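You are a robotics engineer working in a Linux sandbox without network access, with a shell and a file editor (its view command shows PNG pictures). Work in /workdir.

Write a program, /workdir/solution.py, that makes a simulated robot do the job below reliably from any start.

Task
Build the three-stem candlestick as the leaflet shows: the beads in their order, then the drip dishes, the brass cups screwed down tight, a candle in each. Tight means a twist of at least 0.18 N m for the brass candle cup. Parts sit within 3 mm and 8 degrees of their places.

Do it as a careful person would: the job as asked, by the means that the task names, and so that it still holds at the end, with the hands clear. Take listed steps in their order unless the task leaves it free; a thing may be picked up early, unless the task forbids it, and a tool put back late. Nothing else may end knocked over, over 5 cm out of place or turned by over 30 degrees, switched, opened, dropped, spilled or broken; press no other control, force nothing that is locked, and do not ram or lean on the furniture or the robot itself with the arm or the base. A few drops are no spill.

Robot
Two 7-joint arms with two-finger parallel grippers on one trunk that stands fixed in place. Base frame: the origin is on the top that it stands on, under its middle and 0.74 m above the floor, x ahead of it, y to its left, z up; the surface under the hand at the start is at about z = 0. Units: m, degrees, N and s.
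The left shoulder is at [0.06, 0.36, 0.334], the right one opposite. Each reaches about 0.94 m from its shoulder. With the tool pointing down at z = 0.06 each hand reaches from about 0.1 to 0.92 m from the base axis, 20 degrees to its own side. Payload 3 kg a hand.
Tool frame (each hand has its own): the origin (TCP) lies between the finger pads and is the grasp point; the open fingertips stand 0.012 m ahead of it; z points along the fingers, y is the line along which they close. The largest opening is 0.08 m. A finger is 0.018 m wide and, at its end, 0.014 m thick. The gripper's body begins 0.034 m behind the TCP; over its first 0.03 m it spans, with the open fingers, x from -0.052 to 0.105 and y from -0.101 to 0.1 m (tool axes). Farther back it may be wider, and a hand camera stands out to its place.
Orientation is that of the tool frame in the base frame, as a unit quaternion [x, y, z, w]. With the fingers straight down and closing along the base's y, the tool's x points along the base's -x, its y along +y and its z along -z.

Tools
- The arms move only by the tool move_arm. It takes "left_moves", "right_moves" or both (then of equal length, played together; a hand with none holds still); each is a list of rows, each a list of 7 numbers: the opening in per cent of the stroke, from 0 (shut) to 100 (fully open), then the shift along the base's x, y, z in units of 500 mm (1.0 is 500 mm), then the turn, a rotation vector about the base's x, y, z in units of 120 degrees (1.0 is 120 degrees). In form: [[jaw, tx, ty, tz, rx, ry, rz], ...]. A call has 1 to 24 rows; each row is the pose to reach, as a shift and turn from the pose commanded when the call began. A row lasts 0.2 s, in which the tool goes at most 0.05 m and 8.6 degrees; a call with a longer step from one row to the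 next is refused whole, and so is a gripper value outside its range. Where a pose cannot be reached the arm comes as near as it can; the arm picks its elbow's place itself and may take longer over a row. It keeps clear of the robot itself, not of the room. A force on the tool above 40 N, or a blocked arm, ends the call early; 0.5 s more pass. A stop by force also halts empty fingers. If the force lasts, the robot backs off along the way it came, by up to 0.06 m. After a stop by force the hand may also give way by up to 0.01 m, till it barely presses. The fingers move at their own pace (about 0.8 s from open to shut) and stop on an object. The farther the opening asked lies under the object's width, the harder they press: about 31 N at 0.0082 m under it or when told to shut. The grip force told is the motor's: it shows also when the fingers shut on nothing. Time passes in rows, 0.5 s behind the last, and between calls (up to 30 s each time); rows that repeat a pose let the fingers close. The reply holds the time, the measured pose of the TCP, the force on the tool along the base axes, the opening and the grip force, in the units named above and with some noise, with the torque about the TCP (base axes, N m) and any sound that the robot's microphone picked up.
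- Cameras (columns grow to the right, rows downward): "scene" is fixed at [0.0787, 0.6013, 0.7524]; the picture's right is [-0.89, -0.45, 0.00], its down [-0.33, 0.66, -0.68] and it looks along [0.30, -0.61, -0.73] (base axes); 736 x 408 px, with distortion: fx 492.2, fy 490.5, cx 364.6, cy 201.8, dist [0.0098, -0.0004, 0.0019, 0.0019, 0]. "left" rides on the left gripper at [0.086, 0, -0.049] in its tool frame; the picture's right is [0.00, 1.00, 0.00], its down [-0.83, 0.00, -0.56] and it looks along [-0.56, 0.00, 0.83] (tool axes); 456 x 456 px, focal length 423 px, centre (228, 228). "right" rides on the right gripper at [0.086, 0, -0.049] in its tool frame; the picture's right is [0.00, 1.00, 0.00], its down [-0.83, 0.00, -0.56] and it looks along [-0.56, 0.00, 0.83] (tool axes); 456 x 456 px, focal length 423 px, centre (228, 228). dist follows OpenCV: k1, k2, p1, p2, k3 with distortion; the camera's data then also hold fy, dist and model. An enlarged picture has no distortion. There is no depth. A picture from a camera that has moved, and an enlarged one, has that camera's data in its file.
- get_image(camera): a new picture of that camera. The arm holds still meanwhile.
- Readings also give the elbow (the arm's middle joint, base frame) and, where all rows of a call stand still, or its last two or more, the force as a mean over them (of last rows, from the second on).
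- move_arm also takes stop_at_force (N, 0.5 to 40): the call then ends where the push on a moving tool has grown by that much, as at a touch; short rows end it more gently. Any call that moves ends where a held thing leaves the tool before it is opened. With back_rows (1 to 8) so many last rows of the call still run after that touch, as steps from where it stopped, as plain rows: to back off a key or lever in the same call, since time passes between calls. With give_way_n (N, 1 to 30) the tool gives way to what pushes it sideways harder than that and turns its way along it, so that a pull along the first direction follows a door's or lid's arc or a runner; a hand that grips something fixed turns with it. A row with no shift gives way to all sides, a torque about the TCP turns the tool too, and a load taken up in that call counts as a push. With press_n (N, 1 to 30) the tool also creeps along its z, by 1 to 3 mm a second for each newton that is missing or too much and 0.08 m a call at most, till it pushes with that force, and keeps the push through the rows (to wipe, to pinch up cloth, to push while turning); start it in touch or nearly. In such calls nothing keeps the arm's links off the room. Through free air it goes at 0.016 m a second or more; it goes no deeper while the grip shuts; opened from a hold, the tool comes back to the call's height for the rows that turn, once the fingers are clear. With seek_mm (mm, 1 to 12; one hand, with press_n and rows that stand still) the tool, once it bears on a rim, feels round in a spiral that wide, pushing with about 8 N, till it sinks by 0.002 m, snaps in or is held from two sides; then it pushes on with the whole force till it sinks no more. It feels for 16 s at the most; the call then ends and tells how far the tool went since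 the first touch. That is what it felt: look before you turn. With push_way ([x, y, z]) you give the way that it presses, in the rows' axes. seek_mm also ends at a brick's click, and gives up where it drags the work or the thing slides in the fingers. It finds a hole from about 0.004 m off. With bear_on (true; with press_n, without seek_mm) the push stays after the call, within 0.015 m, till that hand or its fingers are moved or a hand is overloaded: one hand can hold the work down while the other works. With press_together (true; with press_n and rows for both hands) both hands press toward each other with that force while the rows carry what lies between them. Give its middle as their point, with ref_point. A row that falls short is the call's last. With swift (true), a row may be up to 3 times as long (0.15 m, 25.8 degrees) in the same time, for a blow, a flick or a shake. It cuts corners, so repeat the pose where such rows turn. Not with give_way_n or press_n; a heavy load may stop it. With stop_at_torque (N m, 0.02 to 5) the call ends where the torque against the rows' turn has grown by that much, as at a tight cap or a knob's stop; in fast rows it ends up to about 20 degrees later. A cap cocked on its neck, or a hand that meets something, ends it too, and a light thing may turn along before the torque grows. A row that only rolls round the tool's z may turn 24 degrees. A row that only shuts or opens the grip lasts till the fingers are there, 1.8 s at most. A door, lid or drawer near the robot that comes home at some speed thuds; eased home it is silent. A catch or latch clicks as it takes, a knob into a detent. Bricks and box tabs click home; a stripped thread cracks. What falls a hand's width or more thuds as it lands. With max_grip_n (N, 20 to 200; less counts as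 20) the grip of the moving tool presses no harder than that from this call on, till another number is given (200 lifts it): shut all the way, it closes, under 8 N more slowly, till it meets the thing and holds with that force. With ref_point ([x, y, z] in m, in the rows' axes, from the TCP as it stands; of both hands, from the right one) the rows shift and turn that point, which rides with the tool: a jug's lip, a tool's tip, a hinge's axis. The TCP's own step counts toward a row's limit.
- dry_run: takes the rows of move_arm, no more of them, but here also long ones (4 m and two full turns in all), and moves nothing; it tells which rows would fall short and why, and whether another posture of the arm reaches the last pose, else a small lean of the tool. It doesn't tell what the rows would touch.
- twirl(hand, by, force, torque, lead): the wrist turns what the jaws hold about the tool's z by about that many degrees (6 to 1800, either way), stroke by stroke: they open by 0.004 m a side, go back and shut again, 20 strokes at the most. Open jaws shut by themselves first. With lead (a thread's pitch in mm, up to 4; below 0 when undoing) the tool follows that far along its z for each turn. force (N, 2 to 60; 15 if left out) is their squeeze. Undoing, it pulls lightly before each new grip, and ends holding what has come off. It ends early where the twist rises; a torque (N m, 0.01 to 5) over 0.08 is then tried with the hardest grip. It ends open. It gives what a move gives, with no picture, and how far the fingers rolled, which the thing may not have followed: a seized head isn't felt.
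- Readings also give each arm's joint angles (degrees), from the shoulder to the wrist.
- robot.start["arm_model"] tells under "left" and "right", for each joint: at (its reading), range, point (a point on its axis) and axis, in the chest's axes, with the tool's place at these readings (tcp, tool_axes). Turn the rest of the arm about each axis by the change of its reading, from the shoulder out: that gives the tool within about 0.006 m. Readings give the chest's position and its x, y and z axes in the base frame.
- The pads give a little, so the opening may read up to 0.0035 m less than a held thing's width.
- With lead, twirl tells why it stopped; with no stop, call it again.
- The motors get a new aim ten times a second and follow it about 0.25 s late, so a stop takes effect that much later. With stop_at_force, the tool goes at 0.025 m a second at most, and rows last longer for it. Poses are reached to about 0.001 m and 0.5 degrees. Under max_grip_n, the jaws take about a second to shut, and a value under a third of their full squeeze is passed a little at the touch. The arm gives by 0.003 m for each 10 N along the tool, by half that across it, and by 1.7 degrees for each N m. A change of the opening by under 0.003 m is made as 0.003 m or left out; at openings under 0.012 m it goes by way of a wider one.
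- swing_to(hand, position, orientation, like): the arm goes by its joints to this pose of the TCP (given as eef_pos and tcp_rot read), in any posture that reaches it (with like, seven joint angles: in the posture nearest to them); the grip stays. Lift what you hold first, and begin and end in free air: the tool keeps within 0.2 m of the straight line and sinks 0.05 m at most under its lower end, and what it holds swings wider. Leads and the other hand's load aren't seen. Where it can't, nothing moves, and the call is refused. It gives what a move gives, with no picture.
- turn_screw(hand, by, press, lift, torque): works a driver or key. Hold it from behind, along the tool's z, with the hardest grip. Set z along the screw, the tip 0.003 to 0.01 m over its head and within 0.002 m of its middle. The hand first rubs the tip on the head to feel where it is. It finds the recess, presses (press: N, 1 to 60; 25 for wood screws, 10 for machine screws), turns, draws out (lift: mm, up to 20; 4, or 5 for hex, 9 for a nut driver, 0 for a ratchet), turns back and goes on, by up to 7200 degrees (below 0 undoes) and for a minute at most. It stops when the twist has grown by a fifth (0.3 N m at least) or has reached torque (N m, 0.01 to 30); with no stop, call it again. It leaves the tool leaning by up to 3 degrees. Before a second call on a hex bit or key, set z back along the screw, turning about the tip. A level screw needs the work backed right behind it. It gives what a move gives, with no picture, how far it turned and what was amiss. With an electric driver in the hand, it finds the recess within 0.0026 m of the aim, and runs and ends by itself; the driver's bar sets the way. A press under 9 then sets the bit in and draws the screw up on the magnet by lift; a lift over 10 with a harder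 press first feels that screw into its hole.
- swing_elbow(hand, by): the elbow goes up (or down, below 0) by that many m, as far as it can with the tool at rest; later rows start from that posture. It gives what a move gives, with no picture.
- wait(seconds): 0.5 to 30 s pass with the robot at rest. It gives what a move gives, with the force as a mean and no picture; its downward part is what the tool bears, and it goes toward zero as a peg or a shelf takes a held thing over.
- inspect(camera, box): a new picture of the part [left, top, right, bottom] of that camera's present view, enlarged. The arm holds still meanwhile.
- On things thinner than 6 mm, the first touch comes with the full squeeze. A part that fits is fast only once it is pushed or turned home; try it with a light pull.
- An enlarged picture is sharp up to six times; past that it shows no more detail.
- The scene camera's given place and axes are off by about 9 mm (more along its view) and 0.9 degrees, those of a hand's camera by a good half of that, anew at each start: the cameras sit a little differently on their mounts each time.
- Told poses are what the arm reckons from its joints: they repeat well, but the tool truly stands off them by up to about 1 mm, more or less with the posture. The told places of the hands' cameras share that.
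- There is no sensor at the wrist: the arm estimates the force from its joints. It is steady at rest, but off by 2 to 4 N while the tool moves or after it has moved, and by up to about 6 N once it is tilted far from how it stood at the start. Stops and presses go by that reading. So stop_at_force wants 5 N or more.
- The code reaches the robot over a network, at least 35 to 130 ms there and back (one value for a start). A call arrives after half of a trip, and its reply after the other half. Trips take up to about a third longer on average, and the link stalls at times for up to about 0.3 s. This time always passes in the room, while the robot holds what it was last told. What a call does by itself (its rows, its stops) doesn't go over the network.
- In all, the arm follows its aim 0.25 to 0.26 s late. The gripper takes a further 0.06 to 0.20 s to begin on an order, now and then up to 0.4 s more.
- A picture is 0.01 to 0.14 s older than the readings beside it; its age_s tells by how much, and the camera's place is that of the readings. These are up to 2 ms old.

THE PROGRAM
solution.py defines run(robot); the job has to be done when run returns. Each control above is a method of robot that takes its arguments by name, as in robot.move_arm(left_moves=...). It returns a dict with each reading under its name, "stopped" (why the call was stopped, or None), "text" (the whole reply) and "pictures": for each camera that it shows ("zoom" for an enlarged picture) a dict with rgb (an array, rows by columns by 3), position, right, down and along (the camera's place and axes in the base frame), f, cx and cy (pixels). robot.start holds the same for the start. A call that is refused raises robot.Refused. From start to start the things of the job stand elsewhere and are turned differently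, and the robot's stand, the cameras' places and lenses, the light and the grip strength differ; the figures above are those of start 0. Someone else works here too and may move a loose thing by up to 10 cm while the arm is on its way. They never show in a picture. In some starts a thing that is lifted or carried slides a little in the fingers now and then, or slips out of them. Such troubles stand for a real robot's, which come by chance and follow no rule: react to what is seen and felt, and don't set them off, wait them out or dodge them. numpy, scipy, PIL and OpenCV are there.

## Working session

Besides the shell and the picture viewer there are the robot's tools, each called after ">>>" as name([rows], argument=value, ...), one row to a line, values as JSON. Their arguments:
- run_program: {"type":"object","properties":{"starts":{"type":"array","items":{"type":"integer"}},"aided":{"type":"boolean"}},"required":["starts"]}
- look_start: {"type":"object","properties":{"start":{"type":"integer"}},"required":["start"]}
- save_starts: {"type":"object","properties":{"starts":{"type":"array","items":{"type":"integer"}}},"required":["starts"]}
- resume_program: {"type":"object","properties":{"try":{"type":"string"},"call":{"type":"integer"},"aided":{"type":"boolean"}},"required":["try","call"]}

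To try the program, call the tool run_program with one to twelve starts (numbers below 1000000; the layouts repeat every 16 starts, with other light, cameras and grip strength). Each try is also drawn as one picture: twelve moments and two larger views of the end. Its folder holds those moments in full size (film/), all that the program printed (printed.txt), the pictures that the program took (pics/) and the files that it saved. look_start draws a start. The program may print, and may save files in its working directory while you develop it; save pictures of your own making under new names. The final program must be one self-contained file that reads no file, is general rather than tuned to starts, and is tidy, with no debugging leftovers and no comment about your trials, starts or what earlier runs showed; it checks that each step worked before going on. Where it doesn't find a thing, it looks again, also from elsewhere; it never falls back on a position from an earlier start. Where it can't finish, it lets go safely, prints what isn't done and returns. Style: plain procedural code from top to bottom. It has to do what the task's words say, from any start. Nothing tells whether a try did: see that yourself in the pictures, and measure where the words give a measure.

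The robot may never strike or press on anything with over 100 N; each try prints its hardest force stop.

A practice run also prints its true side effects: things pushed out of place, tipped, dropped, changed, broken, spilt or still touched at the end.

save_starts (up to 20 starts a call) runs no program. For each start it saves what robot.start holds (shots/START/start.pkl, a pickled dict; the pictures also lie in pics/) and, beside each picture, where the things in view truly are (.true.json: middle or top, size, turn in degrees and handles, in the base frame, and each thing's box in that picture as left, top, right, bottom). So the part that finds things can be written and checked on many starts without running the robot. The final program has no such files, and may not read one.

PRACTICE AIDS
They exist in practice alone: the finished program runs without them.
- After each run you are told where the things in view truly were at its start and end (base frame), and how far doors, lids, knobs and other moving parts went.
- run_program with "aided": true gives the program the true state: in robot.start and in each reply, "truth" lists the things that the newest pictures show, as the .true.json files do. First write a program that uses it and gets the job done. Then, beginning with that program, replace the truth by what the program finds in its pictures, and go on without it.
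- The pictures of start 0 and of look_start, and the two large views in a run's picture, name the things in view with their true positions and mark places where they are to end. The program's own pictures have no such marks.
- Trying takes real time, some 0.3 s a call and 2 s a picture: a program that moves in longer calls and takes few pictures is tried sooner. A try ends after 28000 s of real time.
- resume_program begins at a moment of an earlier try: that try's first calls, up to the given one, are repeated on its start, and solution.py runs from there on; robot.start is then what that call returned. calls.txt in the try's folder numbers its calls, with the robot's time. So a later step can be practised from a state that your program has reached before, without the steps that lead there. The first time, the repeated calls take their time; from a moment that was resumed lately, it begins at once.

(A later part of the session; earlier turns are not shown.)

```bash
cd /workdir && cat src/e_move.py src/f_view.py src/g_fit.py
```

```text
# -------------------------------------------------------------------- motion

def call(control, **arguments):
    """Use a control of the robot and keep its readings."""
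    reply = getattr(world["robot"], control)(**arguments)
    if "t" in reply:
        world["readings"] = reply
    return reply


def tool_pose(hand):
    readings = world["readings"]
    return pose(readings[hand + "_eef_pos"], Rotation.from_quat(readings[hand + "_tcp_rot"]).as_matrix())


def posture(hand):
    return np.radians(world["readings"][hand + "_joint angles"])


def grip_width(hand):
    return world["readings"][hand + "_grip_width"]


def rows_through(hand, poses):
    now = tool_pose(hand)
    jaw = 100 * world["opening"][hand] / FULL_OPENING
    twists = Rotation.from_matrix(poses[:, :3, :3] @ now[:3, :3].T).as_rotvec(degrees=True)
    rows = np.column_stack([np.full(len(poses), jaw), (poses[:, :3, 3] - now[:3, 3]) / 0.5, twists / 120])
    return {hand + "_moves": rows.tolist()}


def move(hand, poses, **options):
    """Take the tool through the poses, one a row; tell why the move stopped, if it did."""
    try:
        return call("move_arm", **rows_through(hand, poses), **options)["stopped"]
    except world["robot"].Refused as refusal:
        raise Setback(f"a move of the {hand} arm was refused: {refusal}") from None


def is_at(hand, T, within=0.0035):
    return np.linalg.norm((tool_pose(hand) - T)[:3, 3]) < within


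def line(start, end, step):
    shift = end[:3, 3] - start[:3, 3]
    twist = Rotation.from_matrix(end[:3, :3] @ start[:3, :3].T).as_rotvec()
    count = int(np.clip(np.ceil(max(np.linalg.norm(shift) / step, np.linalg.norm(twist) / 0.1)), 1, 24))
    return np.array([pose(start[:3, 3] + t * shift, Rotation.from_rotvec(t * twist).as_matrix() @ start[:3, :3])
                     for t in np.arange(1, count + 1) / count])


def slide(hand, T, step=0.02, **options):
    return move(hand, line(tool_pose(hand), T, step), **options)


def set_jaws(hand, opening, **options):
    world["opening"][hand] = float(np.clip(opening, 0, FULL_OPENING))
    slide(hand, tool_pose(hand), **options)


def carried_balls(hand):
    held = world["held"]
    load = [part_balls(held["part"]["kind"], held["grip"])] if held and held["hand"] == hand else []
    return gripper_balls(grip_width(hand)) + load


def path_gaps(hand, start, end, shapes):
    """Tool places, and the gaps of hand and of arm to the shapes, while the joints go straight from start to end."""
    t = np.linspace(0, 1, 4 + int(np.abs(end - start).sum() / 0.06))
    path = start + t[:, None] * (end - start)
    T = forward(hand, path)[0]
    gaps = hand_clearance(T, carried_balls(hand), shapes), clearance(link_balls(hand, path), shapes)
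    return T[:, :3, 3], np.column_stack(gaps)


def leg_is_clear(leg, route_ends, room):
    """A way may be as narrow as the ends of the whole route are, but has to widen away from them."""
    places, gaps = leg
    needed = np.min([gap[0] + 0.1 * np.linalg.norm(places - place[0], axis=1)[:, None] for place, gap in route_ends], 0)
    return (gaps >= np.minimum(needed - 0.002, room)).all()


def waypoints(hand, start, goal):
    """Postures to travel by: the latest ones, some about both ends and the middle, and some drawn in to the shoulder."""
    ends = np.array([start, (start + goal) / 2, goal])
    poses = forward(hand, ends)[0]
    outward = unit((poses[:, :3, 3] - world["arms"][hand]["point"][0]) * (1, 1, 0))
    offsets = [raised(poses, rise) for rise in (0.03, 0.07, 0.13, 0.22)] + [backed(poses, 0.08)]
    offsets += [shifted(poses, by * (way + UP)) for way in (outward, (1.5, 0, 0)) for by in (0.04, 0.1)]
    clear_of_ends, reached = inverse(hand, np.concatenate(offsets), np.tile(ends, (len(offsets), 1)))
    drawn_in = [(q[0] + q[2], lift, 0, elbow, 0, np.radians(180) - lift - elbow, q[6])
                for q in ends for lift, elbow in np.radians([(-35, 135), (-25, 155), (-5, 140)])]
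    return np.vstack([start, goal, *world["trail"][hand][-5:], clear_of_ends[reached], drawn_in])


def find_route(hand, goal, shapes, room):
    """The quickest chain of postures that leads to the goal with that much room, or None."""
    nodes = waypoints(hand, posture(hand), goal)
    places = forward(hand, nodes)[0][:, :3, 3]
    seconds = 0.8 + np.degrees(np.abs(nodes[:, None] - nodes)).max(2) / 42 + 4 * np.linalg.norm(places[:, None] - places, axis=2)
    ends = [path_gaps(hand, q, q, shapes) for q in nodes[:2]]
    settled = {i for i, q in enumerate(nodes) if i > 1 and not leg_is_clear(path_gaps(hand, q, q, shapes), ends, room)}
    queue = [(0, 0, [0])]
    while queue:
        _, spent, chain = heapq.heappop(queue)
        last = chain[-1]
        if last in settled or (last and not leg_is_clear(path_gaps(hand, *nodes[chain[-2:]], shapes), ends, room)):
            continue
        if last == 1:
            return list(nodes[chain[1:]])
        settled.add(last)
        for other in set(range(len(nodes))) - settled:
            cost = spent + seconds[last, other]
            heapq.heappush(queue, (cost + (other != 1) * seconds[other, 1], cost, chain + [other]))
    return None


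def swing(hand, q):
    T = forward(hand, q)[0][0]
    return call("swing_to", hand=hand, position=T[:3, 3].tolist(), like=np.degrees(q).tolist(),
                orientation=Rotation.from_matrix(T[:3, :3]).as_quat().tolist())["stopped"]


def follow(hand, q):
    """Lead the tool, row by row, the way it would go if the joints went straight to the posture."""
    start = posture(hand)
    path = forward(hand, start + np.linspace(0, 1, 200)[:, None] * (q - start))[0]
    shifts = np.linalg.norm(np.diff(path[:, :3, 3], axis=0), axis=1)
    twists = Rotation.from_matrix(path[1:, :3, :3] @ np.swapaxes(path[:-1, :3, :3], 1, 2)).magnitude()
    progress = np.cumsum(np.maximum(shifts / 0.035, np.degrees(twists) / 6))
    marks = np.linspace(0, progress[-1], int(progress[-1]) + 2)[1:]
    path = path[1 + np.minimum(np.searchsorted(progress, marks), len(progress) - 1)]
    for first in range(0, len(path), 24):
        rows = path[first:first + 24]
        stopped = move(hand, rows)
        if stopped or not is_at(hand, rows[-1], 0.02):
            return stopped or "it fell short"
    elbow_now, elbow_wanted = forward(hand, [posture(hand), q])[1][:, 3, 2]
    if elbow_wanted - elbow_now > 0.03:
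        call("swing_elbow", hand=hand, by=elbow_wanted - elbow_now)
    return None


def is_plain(places):
    """Whether a tool's way keeps near enough to the straight line for a swing."""
    astray = np.linalg.norm(np.cross(places - places[0], unit(places[-1] - places[0])), axis=1).max()
    return astray < 0.16 and places[[0, -1], 2].min() - places[:, 2].min() < 0.04


def go_leg(hand, q):
    """Swing over the roomy stretch of the joints' way; close to the robot itself, or leaning back, use rows."""
    places, gaps = path_gaps(hand, posture(hand), q, robot_shapes(hand))
    way, roomy = np.linspace(posture(hand), q, len(places)), gaps.min(1) >= FAR_ENOUGH
    first = roomy.argmax()
    last = first + np.append(roomy[first:], False).argmin() - 1
    if last - first > len(way) / 5 and places[:, 2].max() < 0.55 and is_plain(places[first:last + 1]):
        try:
            stopped = (first > 0 and follow(hand, way[first])) or swing(hand, way[last])
            if stopped or last == len(way) - 1:
                return stopped
        except world["robot"].Refused:
            pass
    return follow(hand, q)


def travel(hand, goal):
    """Bring the arm to a posture through free air; tell whether it got there."""
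    held = world["held"]
    shapes = obstacles(hand, held and held["part"])
    route = find_route(hand, goal, shapes, SWING_ROOM) or find_route(hand, goal, shapes, SWING_ROOM / 2.5)
    for q in route or []:
        world["trail"][hand].append(posture(hand))
        stopped = go_leg(hand, q)
        if stopped:
            raise Setback(f"the {hand} arm was stopped on its way: {stopped}")
    return route is not None


def take_turn(hand):
    """Lean the other arm back, out of this one's way, and bring this one forward."""
    for side, wanted in ((OTHER[hand], PARKED), (hand, READY)):
        if (tool_pose(side)[2, 3] > 0.55) != (wanted is PARKED):
            for stage in (READY, wanted):
                q = np.radians(stage)
                q[6] = np.clip(posture(side)[6], -2, 0.5)
                if np.abs(q - posture(side)).max() > 0.1 and not travel(side, q):
                    raise Setback(f"the {side} arm found no way")
    world["working hand"] = hand



# ------------------------------------------------------------------ pictures

def picture(hand, region=None):
    """A picture of the hand's camera, or a region of it enlarged."""
    reply = call("inspect", camera=hand, box=region) if region else call("get_image", camera=hand)
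    data = reply["pictures"]["zoom" if region else hand]
    axes = Rotation.from_matrix(np.column_stack([data["right"], data["down"], data["along"]])).as_matrix()
    tool = tool_pose(hand)
    return {"hand": hand, "rgb": data["rgb"], "told": pose((tool @ CAMERA_MOUNT)[:3, 3], axes), "f": data["f"],
            "middle": np.array([data["cx"], data["cy"]]) - 0.5, "tool": tool, "opening": grip_width(hand)}


def steady_picture(hand):
    call("wait", seconds=0.5)
    return picture(hand)


def camera_pose(view):
    return view["told"] @ world["mount error"][view["hand"]]


def project(view, points):
    T = camera_pose(view)
    local = (points - T[:3, 3]) @ T[:3, :3]
    return view["middle"] + view["f"] * local[..., :2] / np.maximum(local[..., 2:], 1e-3)


def rays(view, pixels):
    flat = (np.asarray(pixels, float) - view["middle"]) / view["f"]
    return unit(np.concatenate([flat, np.ones_like(flat[..., :1])], -1) @ camera_pose(view)[:3, :3].T)


def at_height(view, pixels, height):
    """Where the pixels' rays meet a level plane."""
    eye, along = camera_pose(view)[:3, 3], rays(view, pixels)
    return eye + along * (height - eye[2]) / np.minimum(along[..., 2:], -1e-3)


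def in_sight(view, points):
    """Whether the points lie in the picture and are not behind the fingers."""
    pixels = project(view, points)
    seen = (pixels > 1).all(-1) & (pixels < np.array(view["rgb"].shape[1::-1]) - 2).all(-1)
    eye, local = ((p - view["tool"][:3, 3]) @ view["tool"][:3, :3] for p in (camera_pose(view)[:3, 3], points))
    for x in np.linspace(-0.009, 0.009, 5):
        meets = eye + (local - eye) * (x - eye[0]) / np.minimum(local[..., :1] - eye[0], -1e-3)
        beside = np.abs(meets[..., 1]) - view["opening"] / 2
        seen &= (local[..., 0] > x - 0.004) | (meets[..., 2] > 0.0135) | (beside < -0.001) | (beside > 0.024)
    return seen


def region_about(view, point, reach):
    """The square of the picture that holds what lies within reach of a point; None if the point is out of view."""
    size, middle = view["rgb"].shape[0], project(view, point)
    if not in_sight(view, point):
        return None
    half = int(np.clip(reach * view["f"] / np.linalg.norm(point - view["told"][:3, 3]), size / 12, size / 2 - 1))
    left, top = (int(v) for v in np.clip(middle - half, 0, size - 2 * half))
    return [left, top, left + 2 * half, top + 2 * half]


def close_up(view, point, reach):
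    region = region_about(view, point, reach)
    return region and picture(view["hand"], region)


def crop(view, point, reach):
    region = region_about(view, point, reach)
    return region and {**view, "rgb": view["rgb"][region[1]:region[3], region[0]:region[2]], "middle": view["middle"] - region[:2]}


def look_at(hand, target, distance, wish):
    """A picture of the target from where `wish`, a cost of the viewing direction, is low; None if there is no way."""
    turns = np.array([tool_rotation(yaw, lean) for yaw in range(0, 360, 20) for lean in (-15, 0, 18, 34, 52)])
    directions = turns @ CAMERA_MOUNT[:3, 2]
    poses = np.array([pose(target - distance * d - R @ CAMERA_MOUNT[:3, 3], R) for R, d in zip(turns, directions)])
    shapes = obstacles(hand)
    sight = target - np.linspace(0.05, distance, 16)[:, None] * directions[:, None]
    blocked = clearance(np.concatenate([sight, np.full((len(sight), 16, 1), 0.012)], 2), shapes) < 0
    free = np.flatnonzero(hand_clearance(poses, carried_balls(hand), shapes) > 0.012)
    if len(free) == 0:
        return None
    q, cost = postures_for(hand, [poses[free]], shapes)
    cost += (wish(directions) + 2 * blocked)[free] + 0.15 * np.abs(q - posture(hand)).max(1)
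    for i in np.argsort(cost)[:4]:
        if np.isfinite(cost[i]) and travel(hand, q[i]):
            return steady_picture(hand)
    return None


def from_above(directions):
    return angle_between(directions, -UP) / 12


def unlike(views):
    """The wish for a slanting view from another side than those so far."""
    def wish(directions):
        cost = np.abs(angle_between(directions, -UP) - 34) / 25
        for view in views:
            cost += np.clip(58 - angle_between(directions, view["told"][:3, 2]), 0, None) ** 2 / 900
        return cost
    return wish


# ------------------------------------------------------------ fitting shapes

RIM = 48  # points on an outline


def tints(rgb, blur):
    """Brightness, redness and blueness of each pixel, as logarithms."""
    light = np.log(cv2.GaussianBlur(rgb.astype(np.float32), (0, 0), blur) + 8)
    return light - light[..., 1:2] * np.float32([1, 0, 1])


def likeness(tint, colour):
    """How far, from 0 to 1, each pixel is of that colour."""
    def distance(names):
        return np.min([np.hypot(tint[..., 0] - u, tint[..., 2] - v) for name in names for u, v in COLOURS[name]], 0)
    if colour == "white":
        bright = tint[..., 1] - np.percentile(tint[::4, ::4, 1], 97)
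        return np.clip(1.15 + bright / 0.7, 0, 1) * np.clip(2.5 - np.hypot(tint[..., 0], tint[..., 2]) / 0.2, 0, 1)
    return np.clip(0.5 + (distance(set(COLOURS) - {colour}) - distance([colour])) / 0.2, 0, 1)


def across(axes):
    """Two directions square to each axis and to each other."""
    first = unit(np.cross(axes, (0.36, 0.8, 0.48)))
    return first, np.cross(axes, first)


def fan(axes, count):
    angles = np.linspace(0, 2 * np.pi, count, endpoint=False)[:, None]
    first, second = across(axes)
    return np.cos(angles) * first[:, None] + np.sin(angles) * second[:, None]


def outline_points(shape, centres, axes, eye):
    """Evenly spaced points on the outline that each posed shape has from the eye, and the outward normals."""
    sight, axes = (centres - eye)[:, None], axes[:, None]
    sideways = fan(unit(sight[:, 0]), 36)
    normals = sideways
    for _ in range(2):
        along = np.sum(normals * axes, -1, keepdims=True)
        extent = np.sqrt(1 - np.minimum(along ** 2, 1)) * shape["outline"][:, 0] + along * shape["outline"][:, 1]
        corner, outward = shape["outline"][extent.argmax(-1)], unit(normals - along * axes)
        normals = unit(sideways - sight * extent.max(-1, keepdims=True) / np.sum(sight ** 2, -1, keepdims=True))
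    corners = corner[..., :1] * outward + corner[..., 1:] * axes
    sides = np.roll(corners, -1, 1) - corners
    normals = np.cross(sides, sight + corners)
    lengths = np.linalg.norm(normals, axis=-1) + 1e-12
    ends = np.cumsum(lengths, 1)
    marks = ends[:, -1:] * (np.arange(RIM) + 0.5) / RIM
    side = (np.arange(len(ends))[:, None], (ends[:, None] < marks[..., None]).sum(-1))
    share = 1 - (ends[side] - marks) / lengths[side]
    return centres[:, None] + corners[side] + share[..., None] * sides[side], unit(normals[side])


def edge_points(shape, centres, axes, eye):
    """Points, normals and weights of all edges in sight: first the outline, then the circles."""
    points, normals = ([v] for v in outline_points(shape, centres, axes, eye))
    weights = [np.ones(points[0].shape[:2])]
    spokes = fan(axes, 20)
    for radius, height, end, least in shape["circles"]:
        ring = centres[:, None] + height * axes[:, None] + radius * spokes
        points.append(ring)
        normals.append(unit(np.cross(np.cross(axes[:, None], spokes), ring - eye)))
        facing = end * np.sum(unit(eye - ring) * axes[:, None], -1)
        weights.append(np.clip((facing - least) / 0.15, 0, 1))
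    return np.hstack(points), np.hstack(normals), np.hstack(weights)


def find_edges(view, layers, points, normals, reach):
    """How far along each normal, within reach, the picture has its edge, and how plain that edge is (0 to 1)."""
    pixels = project(view, points)
    steps = np.linspace(-1.2, 1.2, 13, dtype=np.float32)
    stride = (project(view, points + reach * normals) - pixels).astype(np.float32)
    probes = (pixels.astype(np.float32)[..., None, :] + steps[:, None] * stride[..., None, :]).reshape(len(points), -1, 2)
    seen = cv2.remap(layers, probes, None, cv2.INTER_LINEAR, borderMode=cv2.BORDER_REPLICATE).reshape(*points.shape[:2], 13, 4)
    change = seen[..., :-2, :] - seen[..., 2:, :]
    contrast = np.sqrt(np.sum(change[..., :3] ** 2, -1))
    strength = contrast / (contrast + 0.07)
    strength[:, :RIM] *= 0.35 + 0.65 * np.clip(2 * change[:, :RIM, :, 3], -0.3, 1)
    liked = strength * (1 - 0.3 * steps[1:-1] ** 2)
    best = liked.argmax(-1)[..., None]
    near = contrast ** 2 * (np.abs(np.arange(11) - best) <= 1) + 1e-9
    offsets = reach * (near * steps[1:-1]).sum(-1) / near.sum(-1)
    return offsets, np.take_along_axis(strength, best, -1)[..., 0], in_sight(view, points)


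def fit(name, views, centres, axes, give, reaches, shown_from=None):
    """Fit the shape to the pictures from each first guess; return the best centre and axis, and their score.

    `give` is how freely (x, y, z in m, axis in radians) a fit may leave its guess; `reaches` are in mm.
    Edges lower on the part than `shown_from` count as hidden.
    """
    shape = KINDS[name]
    shown_from = shape["shown from"] if shown_from is None else shown_from
    centres, axes = (np.array(v, float) for v in np.broadcast_arrays(np.atleast_2d(centres), np.atleast_2d(axes)))
    give = np.array([*give[:3], give[3], give[3], give[3]])
    stiffness, moved = (1.5 * MM / give) ** 2, np.zeros((len(centres), 6))
    for reach in np.array(reaches) * MM:
        stacks = []
        for view in views:
            scale = view["f"] / np.linalg.norm(centres[0] - view["told"][:3, 3])
            tint = tints(view["rgb"], max(0.6, 0.13 * reach * scale))
            stacks.append(np.dstack([tint, likeness(tint, shape["colour"])]).astype(np.float32))
        for _ in range(3):
            normal_matrix, pull, support, counted = np.diag(stiffness), -stiffness * moved, 0, 0
            for view, layers in zip(views, stacks):
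                points, normals, weights = edge_points(shape, centres, axes, camera_pose(view)[:3, 3])
                offsets, strength, seen = find_edges(view, layers, points, normals, reach)
                seen &= np.sum((points - centres[:, None]) * axes[:, None], -1) > shown_from
                agreement = strength / (1 + (offsets / max(0.4 * reach, 0.7 * MM)) ** 2) - 0.3
                support, counted = support + (weights * seen * agreement).sum(1), counted + seen[:, :RIM].sum(1)
                weights = weights * seen * strength ** 2 / (1 + (offsets / (0.5 * reach)) ** 2)
                slopes = np.concatenate([normals, np.cross(points - centres[:, None], normals)], -1)
                normal_matrix = normal_matrix + np.swapaxes(slopes * weights[..., None], 1, 2) @ slopes
                pull = pull + np.sum(slopes * (weights * offsets)[..., None], 1)
            step = np.linalg.solve(normal_matrix + np.diag([0.1] * 3 + [3e-5] * 3), pull[..., None])[..., 0]
            centres, axes, moved = centres + step[:, :3], unit(axes + np.cross(step[:, 3:], axes)), moved + step
        scores = support / np.maximum(counted, 24) - 0.02 * np.sum((moved / give) ** 2, 1)
        keep = np.argsort(-scores)[:max(len(scores) // 3, 16)]
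        centres, axes, moved, scores = centres[keep], axes[keep], moved[keep], scores[keep]
    return centres[0], axes[0], scores[0]
```

```bash
cd /workdir && cat src/h_find.py src/i_parts.py
```

```text
# ------------------------------------------- finding the stand and the room

def spots(view, colour, radius):
    """The pixels where a patch of that colour and about that radius stands out, the plainest first."""
    layer = likeness(tints(view["rgb"], 0.7), colour).astype(np.float32)
    size = radius * view["f"] / np.linalg.norm(at_height(view, view["middle"], 0.05) - view["told"][:3, 3])
    contrast = cv2.GaussianBlur(layer, (0, 0), 0.6 * size) - cv2.GaussianBlur(layer, (0, 0), 1.6 * size)
    peaks = (contrast > 0.12) & (contrast == cv2.dilate(contrast, np.ones((2 * int(size) + 1,) * 2)))
    pixels = np.argwhere(peaks)[np.argsort(-contrast[peaks]), ::-1].astype(float)
    return pixels[in_sight(view, at_height(view, pixels, 0.05))]


def around(point, reach, step):
    ticks = np.arange(-reach, reach + step / 2, step)
    return point + np.array([(x, y, 0) for x in ticks for y in ticks])


def sight_crown(wide, stem, reach):
    """Where, within reach of its expected place, the stem's topmost thing is, and the close-up; None if it isn't."""
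    name, height, shown_from = crown(stem)
    view = close_up(wide, on_stem(stem, height), reach + 0.008 + KINDS[name]["radius"] + KINDS[name]["height"] / 4)
    if view is None:
        return None
    guesses = around(on_stem(stem, height), reach, 0.004)
    centre, _, score = fit(name, [view], guesses, UP, (0.02, 0.02, 1e-5, 1e-4), (3, 1.5, 0.8), shown_from)
    note("crown", stem, name, centre - on_stem(stem, height), score)
    return (centre, view) if score > 0.3 else None


def stand_through(stems, first, last):
    """The stand's pose with these two stems at these two places."""
    along = (last - first) * np.sign(stems[1] - stems[0])
    rotation = turn(UP, np.degrees(np.arctan2(-along[0], along[1])))
    return pose(((first + last) / 2 - rotation @ TIPS[stems].mean(0)) * (1, 1, 0), rotation)


def stand_guesses(view):
    """Poses of the stand for which the picture has a fitting spot at each stem, the likeliest first."""
    places = []
    for stem in range(3):
        name, height, _ = crown(stem)
        pixels = spots(view, KINDS[name]["colour"], KINDS[name]["radius"])[:60]
        places.append(at_height(view, pixels, height - 0.007 * (name == "tip")))
    span, centre = places[2] - places[0][:, None], (places[2] + places[0][:, None]) / 2
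    misfit = np.abs(np.linalg.norm(span[..., :2], axis=-1) - np.ptp(TIPS[:, 1])) + (span[..., 1] <= 0)
    misfit += np.linalg.norm((centre[:, :, None] - places[1])[..., :2], axis=-1).min(-1, initial=1)
    pairs = np.argwhere(misfit < 0.025)[np.argsort(misfit[misfit < 0.025])]
    return [stand_through([0, 2], places[0][first], places[2][last]) for first, last in pairs[:5]]


def see_stand(wide, stems):
    """Take the stand's pose from this view; tell whether all of these stems were made out."""
    before = world["stand"]
    for guess in ([] if before is None else [before]) + stand_guesses(wide):
        world["stand"] = guess
        first = sight_crown(wide, stems[0], 0.012)
        last = first and sight_crown(wide, stems[1], 0.012)
        if last:
            world["stand"] = stand_through(stems[:2], first[0], last[0])
            if all(sight_crown(wide, stem, 0.008) for stem in stems[2:]):
                return True
    world["stand"] = before
    return False


def locate_stand(hand, stem_in_doubt=None):
    """Look where the stand was or is likely to be, and from elsewhere if that doesn't show it."""
    middle = np.array([0.38, 0, 0.05]) if world["stand"] is None else on_stem(1, 0.1)
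    for shift in ((0, 0), (0, -0.12), (0, 0.12), (-0.12, 0), (0.05, -0.22), (0.05, 0.22)):
        wide = look_at(hand, middle + (*shift, 0), 0.45, from_above)
        if wide and see_stand(wide, [stem for stem in (0, 2, 1) if stem != stem_in_doubt]):
            return
    raise Setback("the stand is not to be seen")


def adjust_camera(hand, sightings):
    """Fit how the camera sits on its hand, and where the stand is, to the tips as seen; return the misses."""
    stand = world["stand"]

    def misses(x):
        world["mount error"][hand] = pose(x[:3] * MM, Rotation.from_rotvec(x[3:6], degrees=True).as_matrix())
        world["stand"] = stand @ pose((*(x[6:8] * MM), 0), turn(UP, x[8]))
        tips = apply(world["stand"], TIPS)
        off = [(project(view, tips[stem]) - pixel) * np.linalg.norm(tips[stem] - view["told"][:3, 3]) / view["f"]
               for view, stem, pixel in sightings]
        return np.concatenate([np.ravel(off) / (0.4 * MM), x / (4, 4, 4, 0.5, 0.5, 0.5, 50, 50, 20)])

    best = least_squares(misses, np.zeros(9), loss="soft_l1").x
    return np.linalg.norm(misses(best)[:-9].reshape(-1, 2), axis=1) * 0.4 * MM


def calibrate(hand):
    """Look at the stems' tips from several sides until the views agree."""
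    views, sightings = [], []
    for distance in (0.3, 0.26, 0.3, 0.26, 0.34, 0.28, 0.32, 0.24):
        wide = look_at(hand, on_stem(1, 0.12), distance, unlike(views))
        if wide is None:
            continue
        views.append(wide)
        for stem in range(3):
            seen = sight_crown(wide, stem, 0.024 if len(views) < 4 else 0.012)
            if seen:
                sightings.append((seen[1], stem, project(seen[1], seen[0])))
        agreeing = np.sum(adjust_camera(hand, sightings) < 0.8 * MM) if sightings else 0
        if len(views) >= 5 and agreeing >= max(12, 0.8 * len(sightings)):
            return
    raise Setback(f"the {hand} camera could not make out the stems")


def top_map(views, heights):
    """A map of the table's tints, pieced together from the pictures, and the points that they lie at.

    Of the tints at these heights over each point the highest counts, so that a dark slab shows without its sides.
    """
    grid = np.dstack(np.meshgrid(np.arange(0, 0.75, 0.002), np.arange(-0.65, 0.65, 0.002), [0], indexing="ij"))
    total, count = 0, 0
    for view in views:
        tint, seen = tints(view["rgb"], 0.7), in_sight(view, grid)[..., None]
        layers = [cv2.remap(tint, project(view, grid + z * UP).astype(np.float32), None, cv2.INTER_LINEAR) for z in heights]
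        total, count = total + seen * np.max(layers, 0), count + seen
    tint = total / np.maximum(count, 1)
    return np.where(count > 0, tint, np.median(tint[count[..., 0] > 0], 0)).astype(np.float32), grid


def find_outline(layer, points, allowed, depth_inside):
    """The pose, at one of the allowed points, for which the layer is highest just within an outline and lowest just without."""
    cells = np.dstack(np.meshgrid(*[np.arange(-180, 181) * 0.002] * 2, [0], indexing="ij"))
    best, best_contrast = None, 0.08
    for yaw in range(-15, 16):
        depth = depth_inside(cells @ turn(UP, yaw)) / 0.005
        weights = depth * np.exp(-depth ** 2 / 2)
        weights /= np.where(depth > 0, weights[depth > 0].sum(), -weights[depth < 0].sum())
        contrast = cv2.filter2D(layer, -1, weights.astype(np.float32)) * allowed
        if contrast.max() > best_contrast:
            best_contrast = contrast.max()
            best = pose(points[np.unravel_index(contrast.argmax(), contrast.shape)], turn(UP, yaw))
    note("outline", best_contrast)
    if best is None:
        raise Setback("the board or the leaflet is not to be seen")
    return best


def room_about(board, leaflet, leaflet_half_width):
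    """The leaning leaflet, the rag beside the board, and bounds that keep the arms off the walls and what hangs there."""
    return [box(leaflet @ pose(rotation=turn((0, 1, 0), 30)) @ pose((0.05, 0, 0.155)), (0.05, leaflet_half_width, 0.16)),
            box(board @ pose((0, 0.585, 0)), (0.1, 0.065), 0.04),
            box(board @ pose((0.88, 0, 0)), (0.5, 3, 3)), box(board @ pose((0.77, 0, 1.25)), (0.5, 3, 0.5)),
            box(board @ pose((0, -1.19, 0)), (3, 0.5, 3))]


def measure_room(views):
    """Find the dark board under the stand and, behind it, the foot of the white leaflet."""
    tint, points = top_map(views, (0, BOARD_HALF[2]))
    under_stand = (np.abs(points - world["stand"][:3, 3]) < np.subtract(BOARD_HALF, STAND_HALF))[..., :2].all(-1)
    board = find_outline(-tint[..., 1], points, under_stand, lambda p: (BOARD_HALF[:2] - np.abs(p[..., :2])).min(-1))
    tint, points = top_map(views, (0.003,))
    paper = np.clip(tint[..., 2] - tint[..., 0], -0.7, 0)
    behind_board = np.linalg.norm(points - apply(board, np.array([(0.2, 0, 0)])), axis=-1) < 0.14
    leaflet = find_outline(paper, points, behind_board, lambda p: np.where(
        p[..., 0] < 0.03, np.minimum(p[..., 0], LEAFLET_HALF_WIDTH - np.abs(p[..., 1])), 1))
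    world["floors"][1:] = [box(board, BOARD_HALF)]
    world["room"] = room_about(board, leaflet, LEAFLET_HALF_WIDTH + 0.004)


# --------------------------------------------------------- finding the parts

def floor_at(points):
    """The height of what a part would lie on there: table, board or stand."""
    heights = np.zeros(np.shape(points)[:-1])
    for shape in (world["floors"][1], stand_base()):
        heights[distance_to(shape, points * np.array([1, 1, 0])) < 0] = shape["half"][2]
    return heights


def depth_below(name, axes):
    """How far the part reaches below its middle when its axis points that way."""
    rise = np.asarray(axes)[..., 2:]
    radii, heights = KINDS[name]["outline"].T
    return (np.sqrt(np.clip(1 - rise ** 2, 0, 1)) * radii - rise * heights).max(-1)


def axis_guesses(name):
    """The ways in which such a part can come to rest."""
    level = fan(UP[None], 16)[0]
    tilts = np.radians(RESTING_TILTS.get(name, (25, 50, 70, 90)))
    ends = [UP, -UP] if name in ("cup", "dish") else [UP]
    return np.vstack(ends + [np.sin(tilt) * level + np.cos(tilt) * UP for tilt in tilts])


def kinds_of(colour):
    return [name for name, shape in KINDS.items() if shape["colour"] == colour and name != "tip"]


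def best_fit(colour, views, guess, height_give, reaches):
    """The part of that colour that suits the pictures best; `guess` gives a kind's first centres and axes."""
    parts = []
    for name in kinds_of(colour):
        give = (0.02, 0.02, height_give, 0.2 if name in ("candle", "cup", "yellow") else 1.0)
        centre, axis, score = fit(name, views, *guess(name), give, reaches)
        axis = -axis if KINDS[name]["either way"] and axis[2] < 0 else axis
        parts.append({"kind": name, "centre": centre, "axis": axis, "score": score, "sure": False, "tried": []})
    return max(parts, key=lambda part: part["score"])


def along_ray(name, view, pixel):
    """Resting poses of a part that shows at the pixel."""
    axes = axis_guesses(name)
    shifts = np.repeat((-0.03, 0, 0.03) if name == "candle" else 0, len(axes))[:, None]
    axes = np.resize(axes, (len(shifts), 3))
    heights = floor_at(at_height(view, pixel, 0.04)) + depth_below(name, axes)[:, None] + shifts * axes[:, 2:]
    return at_height(view, pixel, heights) - shifts * axes, axes


def is_hidden(view, point, shapes):
    eye = view["told"][:3, 3]
    sight = point + np.linspace(0, 0.4, 60)[:, None] * unit(eye - point)
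    return any(distance_to(shape, sight).min() < 0 for shape in shapes)


def find_parts(views):
    """The loose parts that the pictures show."""
    screens = robot_shapes(views[0]["hand"]) + world["room"] + stand_shapes()
    parts = []
    for colour in ("red", "green", "blue", "purple", "orange", "yellow", "white"):
        tried = []
        for view in views:
            for pixel in spots(view, colour, KINDS[kinds_of(colour)[0]]["radius"]):
                point = at_height(view, pixel, floor_at(at_height(view, pixel, 0.04)) + 0.016)
                known = [part_shape(part) for part in parts if KINDS[part["kind"]]["colour"] == colour]
                if is_hidden(view, point, screens + known) or any(np.linalg.norm(point - p) < 0.008 for p in tried):
                    continue
                tried.append(point)
                crops = [crop(other, point, 0.09 if colour == "red" else 0.05) for other in views if not is_hidden(other, point, screens)]
                part = best_fit(colour, [c for c in crops if c], lambda name: along_ray(name, view, pixel), 0.001, (8, 4, 2))
                if part["score"] > -0.05:
                    parts.append(part)
    parts.sort(key=lambda part: -part["score"])
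    return [part for i, part in enumerate(parts) if all(distance_to(part_shape(p), part["centre"]) > 0.003 for p in parts[:i])]


def resting_near(name, centre):
    """Resting poses of a part at about that place, on each floor that is close by."""
    axes = axis_guesses(name)
    floors = np.unique(floor_at(around(centre, 0.02, 0.02)))
    heights = (floors[:, None] + depth_below(name, axes)).reshape(-1, 1)
    return centre * (1, 1, 0) + heights * UP, np.tile(axes, (len(floors), 1))


def socket_evidence(views, part):
    """Above zero if the pictures show the cup's socket at the head of its axis, below zero if at the foot."""
    evidence = 0.0
    spokes = fan(part["axis"][None], 24)[0]
    for view in views:
        eye = camera_pose(view)[:3, 3]
        facing = unit(eye - part["centre"]) @ part["axis"]
        if abs(facing) > 0.3:
            face = part["centre"] + np.sign(facing) * part["axis"] * KINDS["cup"]["height"] / 2
            rings = project(view, face + np.arange(3, 12.6, 0.5)[:, None, None] * MM * spokes).astype(np.float32)
            steps = np.abs(np.diff(cv2.remap(tints(view["rgb"], 0.8)[..., 1], rings, None, cv2.INTER_LINEAR), axis=0))
            bore, socket = (np.percentile(steps[ring].max(0), 35) for ring in (slice(0, 6), slice(15, 19)))
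            note("end", facing, bore, socket)
            evidence += np.sign(facing) * np.clip(np.log((socket + 0.01) / (bore + 0.01)), -1.5, 1.5)
    return evidence


def settle(part):
    """Where a part all but stands or lies flat on its floor, take it to do so exactly."""
    rise = part["axis"][2]
    axis = np.sign(rise) * UP if abs(rise) > 0.994 else unit(part["axis"] * (1, 1, 0)) if abs(rise) < 0.04 else part["axis"]
    height = floor_at(part["centre"]) + depth_below(part["kind"], axis)
    if abs(part["centre"][2] - height) < 0.0025:
        part.update(centre=np.array([*part["centre"][:2], height]), axis=axis)


def least_score(name):
    """Under this score a fit is taken for a chance likeness; many things look somewhat like a white dish."""
    return 0.25 if name == "dish" else 0.05


def measure(colour, views, centre):
    """The part that these close-ups show; `sure` tells whether its pose is beyond doubt."""
    directions = np.array([unit(centre - view["told"][:3, 3]) for view in views])
    spread = angle_between(directions[:, None], directions).max()
    part = best_fit(colour, views, lambda name: resting_near(name, centre), 0.012 if spread > 25 else 0.001, (8, 4, 2, 1.2, 0.8))
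    part["sure"] = spread > 25 and part["score"] > least_score(part["kind"]) + 0.15
    if part["kind"] == "cup":
        evidence = socket_evidence(views, part)
        part["axis"] = part["axis"] * (1 if evidence >= 0 else -1)
        part["sure"] = part["sure"] and abs(evidence) > 0.8
    settle(part)
    return part


def facing(axis):
    """The wish for a view that shows one end of a lying part."""
    return lambda directions: 4 * np.clip(0.65 - np.abs(directions @ axis), 0, None)


def study(hand, part):
    """Measure a part from several sides; tell whether this hand's camera could see its place at all."""
    colour, views = KINDS[part["kind"]]["colour"], []
    for count in range(4):
        fresh, end_on = unlike(views), facing(part["axis"] * (count > 0 and abs(part["axis"][2]) < 0.6))
        wide = look_at(hand, part["centre"], 0.21, lambda directions: fresh(directions) + end_on(directions))
        view = wide and close_up(wide, part["centre"], 0.06 if colour == "red" else 0.045)
        if not view or any(angle_between(view["told"][:3, 2], old["told"][:3, 2]) < 5 for old in views):
            break
        views.append(view)
        part.update(measure(colour, views, part["centre"]), tried=part["tried"])
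        truth_of(part["kind"], part["centre"])
        note("study", hand, part["kind"], part["centre"], part["axis"], part["score"], part["sure"])
        if part["sure"] or (count > 0 and part["score"] < least_score(part["kind"])):
            break
    return bool(views)


def far_hand(point):
    """The hand that reaches a place best: the one from the other side."""
    return "left" if point[1] < 0 else "right"


def survey(hand, widely=False):
    """Pictures of the table from above."""
    places = [(0.38, 0), (0.4, -0.26), (0.15, -0.17), (0.15, 0.17), (0.4, 0.26)]
    if widely:
        places += [(0.3, 0.5), (0.55, 0.38), (0.27, 0.1), (0.05, 0.13), (0.05, -0.13), (0.27, -0.1), (0.55, -0.36), (0.3, -0.48)]
    views = [look_at(hand, np.array([*place, 0]), 0.53, from_above) for place in places]
    return [view for view in views if view]


def colour_of(part):
    return KINDS[part["kind"]]["colour"]


def doubt(part):
    part.update(sure=False, tried=[])


def forget(part):
    world["parts"] = [other for other in world["parts"] if other is not part]


def namesakes(part, parts, reach):
    """Those of the parts that have this one's colour and lie within reach of it."""
    return [other for other in parts if other is not part and colour_of(other) == colour_of(part)
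            and np.linalg.norm((other["centre"] - part["centre"])[:2]) < reach]


def note_parts(views):
    """Bring the list of loose parts up to date; those that have not moved keep what is known of them."""
    known, found = world["parts"], find_parts(views)
    world["parts"] = [next((old for old in namesakes(part, known, 0.007) if old["sure"] or old["tried"]), part) for part in found]
    world["parts"] += [{**old, "score": 0, "sure": False, "tried": []} for old in known if not namesakes(old, found, 0.007)]


def is_spurious(part):
    """Whether it is another sighting of a known part, or all loose parts of its colour are accounted for."""
    sure = [other for other in world["parts"] if other["sure"]]
    names = kinds_of(colour_of(part))
    loose = sum(name in names for name, _ in JOB) - sum(name in names for stack in world["stacks"] for name in stack)
    return bool(namesakes(part, sure, 0.012)) or len(namesakes(part, sure, np.inf)) >= loose


def study_new_parts():
    """Study what has only been seen from afar, the plain sightings first, with both hands where doubt remains."""
    for faint_too in (False, True):
        first = world["working hand"]
        for hand, any_side in ((first, False), (OTHER[first], True), (first, True)):
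            for part in sorted(world["parts"], key=lambda part: part["centre"][1]):
                due = (faint_too or part["score"] > least_score(part["kind"])) and (any_side or far_hand(part["centre"]) == hand)
                if not part["sure"] and is_spurious(part):
                    forget(part)
                elif not part["sure"] and due and hand not in part["tried"]:
                    take_turn(hand)
                    part["tried"].append(hand)
                    if study(hand, part) and (part["score"] < least_score(part["kind"]) or is_spurious(part)):
                        forget(part)
```

```bash
cd /workdir && cat src/j_plan.py
```

```text
# ------------------------------------------------------------------ planning

EASY = 5            # a plan that costs less than this needs no second thought
APPROACH = 0.04     # the straight stretch before and after a grip
JAW_PLAY = 0.012    # how much wider than a part the fingers open
GRIP_DEPTH = 0.0045  # how far ahead of the TCP a part is held
FIRST_TURN = 160    # degrees that a cup is turned before the fingers first let go of it
OFF_STEM = 0.06     # a lift that takes any held part off its stem
MOST_SLIDE = 0.03   # how far a part may have slid down in the fingers
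DRAG = 0.06         # how far a dish is drawn out of a corner
HOVER_GAP = 0.04    # between a held part and its stem while both are looked at


def grip_for(name, slant, above_middle=None):
    """The part's pose in the tool frame, such that it is upright when the tool leans by `slant`."""
    above_middle = GRIP_ABOVE_MIDDLE.get(name, 0) if above_middle is None else above_middle
    rotation = tool_rotation(0, -slant)
    return pose(GRIP_DEPTH * UP - above_middle * rotation[:, 2], rotation)


def slant_of(grip):
    return np.degrees(np.arctan2(grip[0, 2], -grip[2, 2]))


def lying_lean(grip):
    """The tool's lean at which the held part lies level."""
    return slant_of(grip) - np.copysign(90, slant_of(grip))


def open_width(name, grip):
    return 2 * depth_below(name, np.outer((1, -1), grip[1, 2] * UP)).max() + JAW_PLAY


def spun(centre, axis):
    """A round part's poses for all its turns about its axis; the first has its y level."""
    return np.array([pose(centre, upright_to(axis) @ turn(UP, bearing(axis) + spin)) for spin in range(0, 360, 10)])


def times_tried(hand, poses):
    """How often the hand has already made for each of the poses, or one much like it, in this step."""
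    count = np.zeros(len(poses))
    for T in world["tried"][hand]:
        count += (np.linalg.norm((poses - T)[:, :3, 3], axis=1) < 0.02) & (np.abs(poses - T)[:, :3, :3].max((1, 2)) < 0.4)
    return count


def clear_of_floors(poses, ball_sets, margin=0.0):
    """Which of the poses the hand can be brought to without meeting the table, or the board widened by the margin."""
    table, board = world["floors"]
    keep = np.arange(len(poses))
    for distance in (0, 0.005, 0.01, 0.016):
        floors = [table] * (distance == 0) + [box(board["pose"], board["half"] + (margin, margin, 0))]
        keep = keep[tool_clearance(backed(poses[keep], distance), ball_sets, floors) > 0]
    return np.isin(np.arange(len(poses)), keep)


def usable(hand, part, opening, poses, extra_cost=0.0, stem=None):
    """Those tool poses that the open hand can go to and leave, as (cost, pose, posture), the best first."""
    shapes = robot_shapes(hand, other_parked=True) + things(part, stem)
    balls = gripper_balls(opening)
    keep = np.flatnonzero(poses[:, 2, 2] < -0.3)
    keep = keep[clear_of_floors(poses[keep], balls)]
    gaps = np.full(len(keep), FAR_ENOUGH)
    ways = [backed] + [raised] * (part["kind"] == "candle")
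    for stage in [poses] + [way(poses, distance) for distance in (APPROACH / 2, APPROACH) for way in ways]:
        gaps = np.minimum(gaps, hand_clearance(stage[keep], balls, shapes))
        keep, gaps = keep[gaps > -0.002], gaps[gaps > -0.002]
    costs = (extra_cost + 4 * times_tried(hand, poses))[keep] + 4 * np.clip(1 - gaps / 0.015, 0, None) ** 2
    costs += 3 * ~clear_of_floors(poses[keep], balls[:1], 0.007)
    keep, costs = keep[np.argsort(costs)[:72]], np.sort(costs)[:72]
    if len(keep) == 0:
        return []
    q, strains = postures_for(hand, [way(poses[keep], APPROACH) for way in ways] + [poses[keep]], shapes + world["floors"])
    costs += strains
    return [(costs[i], poses[keep[i]], q[i]) for i in np.argsort(costs) if np.isfinite(costs[i])]


def dearer(options, extra_cost):
    return [(cost + extra_cost, T, q) for cost, T, q in options]


def picks(hand, part, grip):
    axes = [part["axis"], -part["axis"]] if KINDS[part["kind"]]["either way"] else [part["axis"]]
    poses = np.concatenate([spun(part["centre"], axis) for axis in axes]) @ np.linalg.inv(grip)
    askew = np.abs(poses[:, 2, 1])
    return usable(hand, part, open_width(part["kind"], grip), poses[askew < 0.6], 3 * askew[askew < 0.6])


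def release_height(name, stem, grip):
    """How high the part's middle is when it is let go: at its seat, or as low as the stem's tip lets the hand go."""
    return max(seat(name, stem)[2], TIPS[stem, 2] - 0.029 - grip[2, 3])


def roll_room(hand, q):
    """How many degrees the wrist can roll from that posture in the sense that screws a cup on."""
    arm = world["arms"][hand]
    return np.degrees(np.max((arm["range"][6] - q[6]) * np.sign(arm["axis"][6] @ arm["tool"][:3, 2])))


def mountings(hand, part, grip, stem):
    poses = spun(on_stem(stem, release_height(part["kind"], stem, grip)), UP) @ np.linalg.inv(grip)
    options = usable(hand, part, open_width(part["kind"], grip), poses, abs(slant_of(grip)) / 15, stem)
    if part["kind"] == "cup":
        options = [(cost + max(0, FIRST_TURN + 15 - roll_room(hand, q)) / 30, T, q) for cost, T, q in options]
    return sorted(options, key=lambda option: option[0])


def free_spots(part, hands):
    """Roomy, level places within easy reach of one of these hands, as (place, bearing for the part's axis, cost)."""
    grid = apply(world["floors"][1]["pose"], around(np.zeros(3), BOARD_HALF[1], 0.02))
    grid = grid[(grid[:, 0] > 0.12) & (grid[:, 0] < 0.5)]
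    radius = KINDS[part["kind"]]["radius"]
    floors = floor_at(grid[:, None] + (radius + 0.018) * fan(UP[None], 8))
    spans = np.array([np.linalg.norm((grid - world["arms"][hand]["point"][0])[:, :2], axis=1) for hand in hands])
    level = (np.ptp(floors, axis=1) == 0) & (floors[:, 0] < STAND_HALF[2]) & ((spans > 0.33) & (spans < 0.78)).any(0)
    grid = grid[level] + floors[level, :1] * UP
    shapes = robot_shapes(hands[0], other_parked=True) + things(part)
    room = np.min([distance_to(shape, grid + 0.025 * UP) for shape in shapes], 0).clip(max=0.09)
    places = []
    for i in np.argsort(0.02 * np.abs(grid[:, 1]) - room):
        if room[i] > radius + 0.015 and all(np.linalg.norm(grid[i] - p) > 0.055 for p, _ in places):
            places.append((grid[i], 20 * (0.09 - room[i])))
    return [(place, heading, cost) for place, cost in places[:14] for heading in range(0, 360, 20)]


def set_downs(hand, part, grip, lean, spots):
    """The ways to bring the held part down on one of the spots with the tool at that lean."""
    axis = tool_rotation(0, lean) @ grip[:3, 2]
    poses = [pose(place + depth_below(part["kind"], axis) * UP, tool_rotation(heading - bearing(axis), lean)) for place, heading, _ in spots]
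    return spots and usable(hand, part, open_width(part["kind"], grip), poses @ pose(-grip[:3, 3]), np.array([cost for _, _, cost in spots]))


def stand_ups(hand, part, grip, spots):
    """The ways to set the held part down upright, or so nearly so that it drops flat by itself."""
    slant = slant_of(grip)
    for lean in sorted(range(-40, 65, 5), key=lambda lean: abs(lean - slant)):
        options = abs(lean - slant) < RIGHTS_ITSELF.get(part["kind"], 16) and set_downs(hand, part, grip, lean, spots)
        if options:
            return dearer(options, abs(lean - slant) / 8)
    return []


def handy_lies(part, spots):
    """The spots from which the part, if it lay there, could be stood up, with what that would cost."""
    lies = []
    for hand in HANDS:
        for grip in (grip_for(part["kind"], 60), grip_for(part["kind"], -40)):
            ends = stand_ups(hand, part, grip, spots)
            for cost, T, _ in ends and set_downs(hand, part, grip, lying_lean(grip), spots)[:40]:
                centre, axis = (T @ grip)[:3, 3], (T @ grip)[:3, 2]
                lies.append((centre - depth_below(part["kind"], axis) * UP, bearing(axis), cost + ends[0][0]))
    return lies


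def cheapest(starts, goals):
    """The best plan that begins with one of `starts`, each (hand, grip, picks), and ends at one of `goals(hand, grip)`."""
    starts = [(hand, grip, dearer(options, 0.7 * (hand != world["working hand"]))) for hand, grip, options in starts if options]
    best, least_end = None, np.inf
    for hand, grip, options in sorted(starts, key=lambda start: start[2][0][0]):
        ends = (best is None or options[0][0] + 0.3 + least_end / 2 < best["cost"]) and goals(hand, grip)
        if ends and (best is None or options[0][0] + ends[0][0] < best["cost"]):
            best = {"cost": options[0][0] + ends[0][0], "hand": hand, "grip": grip, "picks": options, "goals": ends}
            least_end = ends[0][0]
    return best


def starts_with(part, slants, above_middle=None):
    grips = [grip_for(part["kind"], slant, above_middle) for slant in slants]
    return [(hand, grip, dearer(picks(hand, part, grip), abs(slant_of(grip)) / 90)) for hand in HANDS for grip in grips]


def plan_mounting(part, stem):
    slants = (0, 20, -20, 40, 55, -45, 70) if part["kind"] == "candle" else (0,)
    plan = cheapest(starts_with(part, slants), lambda hand, grip: mountings(hand, part, grip, stem))
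    return plan and {**plan, "stem": stem}


def plan_standing(part, spots):
    slants = (0, 20, -20, 35, -35, -42, -48, 45, 52, 60, 70) + (90, -90) * (part["kind"] == "dish")
    return cheapest(starts_with(part, slants), lambda hand, grip: stand_ups(hand, part, grip, spots))


def plan_laying(part, spots):
    """Lay a part that stands on its head on its side."""
    lies = handy_lies(part, spots)
    starts = starts_with(part, (130, 140, 150, -130, -140, -150), -0.4 * KINDS[part["kind"]]["height"] / 2)
    return cheapest(starts, lambda hand, grip: set_downs(hand, part, grip, lying_lean(grip), lies))


def plan_shifting(part, spots):
    """Take the part in any way that the hand fits in, and put it down as it lies where it is easier to get at."""
    shape, axis = KINDS[part["kind"]], part["axis"]
    lying = abs(axis[2]) < 0.5
    turns = np.array([tool_rotation(yaw, lean) for yaw in range(0, 360, 4) for lean in range(-36, 53, 4)])
    lengthwise = np.abs(turns[:, :, 1] @ axis)
    opening = min(open_width(part["kind"], pose(rotation=turn((1, 0, 0), 45 * lying))), FULL_OPENING)
    poses, costs = [], []
    for along in (-1, -0.5, 0, 0.5, 1):
        off_middle = along * GRIP_LEEWAY.get(part["kind"], 0.3 * shape["height"]) * (axis @ turns) * (1, 0, 1)
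        poses += [pose(part["centre"], R) @ pose(off - GRIP_DEPTH * UP) for R, off in zip(turns, off_middle)]
        costs += list(along ** 2 + 5 * lengthwise * np.sqrt(1.04 - lengthwise ** 2) + 50 * (lengthwise * shape["height"] > 0.04))
    resting = pose(part["centre"], upright_to(axis))
    starts = [(hand, np.linalg.inv(option[1]) @ resting, [option]) for hand in HANDS
              for option in usable(hand, part, opening, np.array(poses), np.array(costs))[:4]]
    spots = lying and handy_lies(part, spots) or [(place, heading, cost + 6) for place, heading, cost in spots]
    return cheapest(starts, lambda hand, grip: set_downs(hand, part, grip, lean_of(resting @ np.linalg.inv(grip)), spots))


def plan_dragging(part):
    """Hook one finger into a dish, and draw it out of its corner toward the other finger."""
    hooks = [pose(part["centre"] + 0.002 * UP, tool_rotation(yaw, lean)) for yaw in range(0, 360, 5) for lean in range(-20, 21, 10)]
    hooks, pulls = np.array(hooks * 2), np.array([side * T[:3, 1] for side in (1, -1) for T in hooks])
    poses = shifted(backed(hooks, 0.012), (FULL_OPENING / 2 + 0.007) * pulls)
    resting = np.tile(pose(part["centre"], upright_to(part["axis"])), (len(poses), 1, 1))
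    shapes = robot_shapes("left", other_parked=True) + things(part)
    costs = 3 + angle_between(hooks[:, :3, 2], -part["axis"]) / 20
    costs += 30 * (0.12 - np.min([distance_to(shape, part["centre"] + DRAG * pulls) for shape in shapes], 0).clip(max=0.12))
    free = np.full(len(poses), True)
    for way in DRAG * np.linspace(0.3, 1.3, 4)[:, None, None] * pulls:
        free &= hand_clearance(shifted(poses, way), gripper_balls(FULL_OPENING), shapes + world["floors"]) > 0
        free &= tool_clearance(shifted(resting, way), [part_balls("dish", np.eye(4))], shapes + world["floors"]) > -0.003
    options = {hand: usable(hand, part, FULL_OPENING, poses[free], costs[free]) for hand in HANDS}
    return min(({"cost": best[0][0], "hand": hand, "picks": dearer(best, -3)} for hand, best in options.items() if best),
               key=lambda plan: plan["cost"], default=None)


def plan_moving(part, spots):
    """Stand the part up on one of the spots; if that is hard, take it there as it lies, or lay it on its side."""
    standing = (part["sure"] or part["axis"][2] > 0.9) and plan_standing(part, spots)
    if standing and standing["cost"] < EASY:
        return standing
    plans = [standing, plan_shifting(part, spots), part["axis"][2] < -0.5 and plan_laying(part, spots),
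             part["kind"] == "dish" and part["axis"][2] > 0.9 and plan_dragging(part)]
    return min((plan for plan in plans if plan), key=lambda plan: plan["cost"] + 2 * (plan is not standing), default=None)


def plan_for(part, stem):
    """What to do next with the part: mount it if it can well be taken for that, else move it somewhere better."""
    mounting = part["sure"] and plan_mounting(part, stem)
    if mounting and mounting["picks"][0][0] < EASY:
        return mounting
    hands = [hand for hand in HANDS if mountings(hand, part, grip_for(part["kind"], 0), stem)]
    moving = plan_moving(part, free_spots(part, hands or HANDS))
    return mounting if mounting and (not moving or mounting["picks"][0][0] < moving["picks"][0][0] + 2) else moving


def plan_clearing(part, stem, cost_as_is):
    """The neighbour that hinders taking the part, and a plan to move it away; None if that would not help."""
    parts, world["parts"] = world["parts"], [part]
    alone = plan_for(part, stem)
    world["parts"] = parts
    if not alone or alone["picks"][0][0] > cost_as_is - 3:
        return None
    T, balls = alone["picks"][0][1], gripper_balls(open_width(part["kind"], alone["grip"]) if "grip" in alone else FULL_OPENING)
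    way_in = np.array([backed(T, distance) for distance in (0, APPROACH / 2, APPROACH)])
    gaps = [FAR_ENOUGH if other is part else tool_clearance(way_in, balls, [part_shape(other)]).min() for other in parts]
    for i in np.argsort(gaps)[:np.sum(np.array(gaps) < 0.012)]:
        spots = [spot for spot in free_spots(parts[i], HANDS) if np.linalg.norm(spot[0] - part["centre"]) > 0.17]
        plan = plan_moving(parts[i], spots)
        if plan and plan["picks"][0][0] < cost_as_is:
            return parts[i], plan
    return None
```

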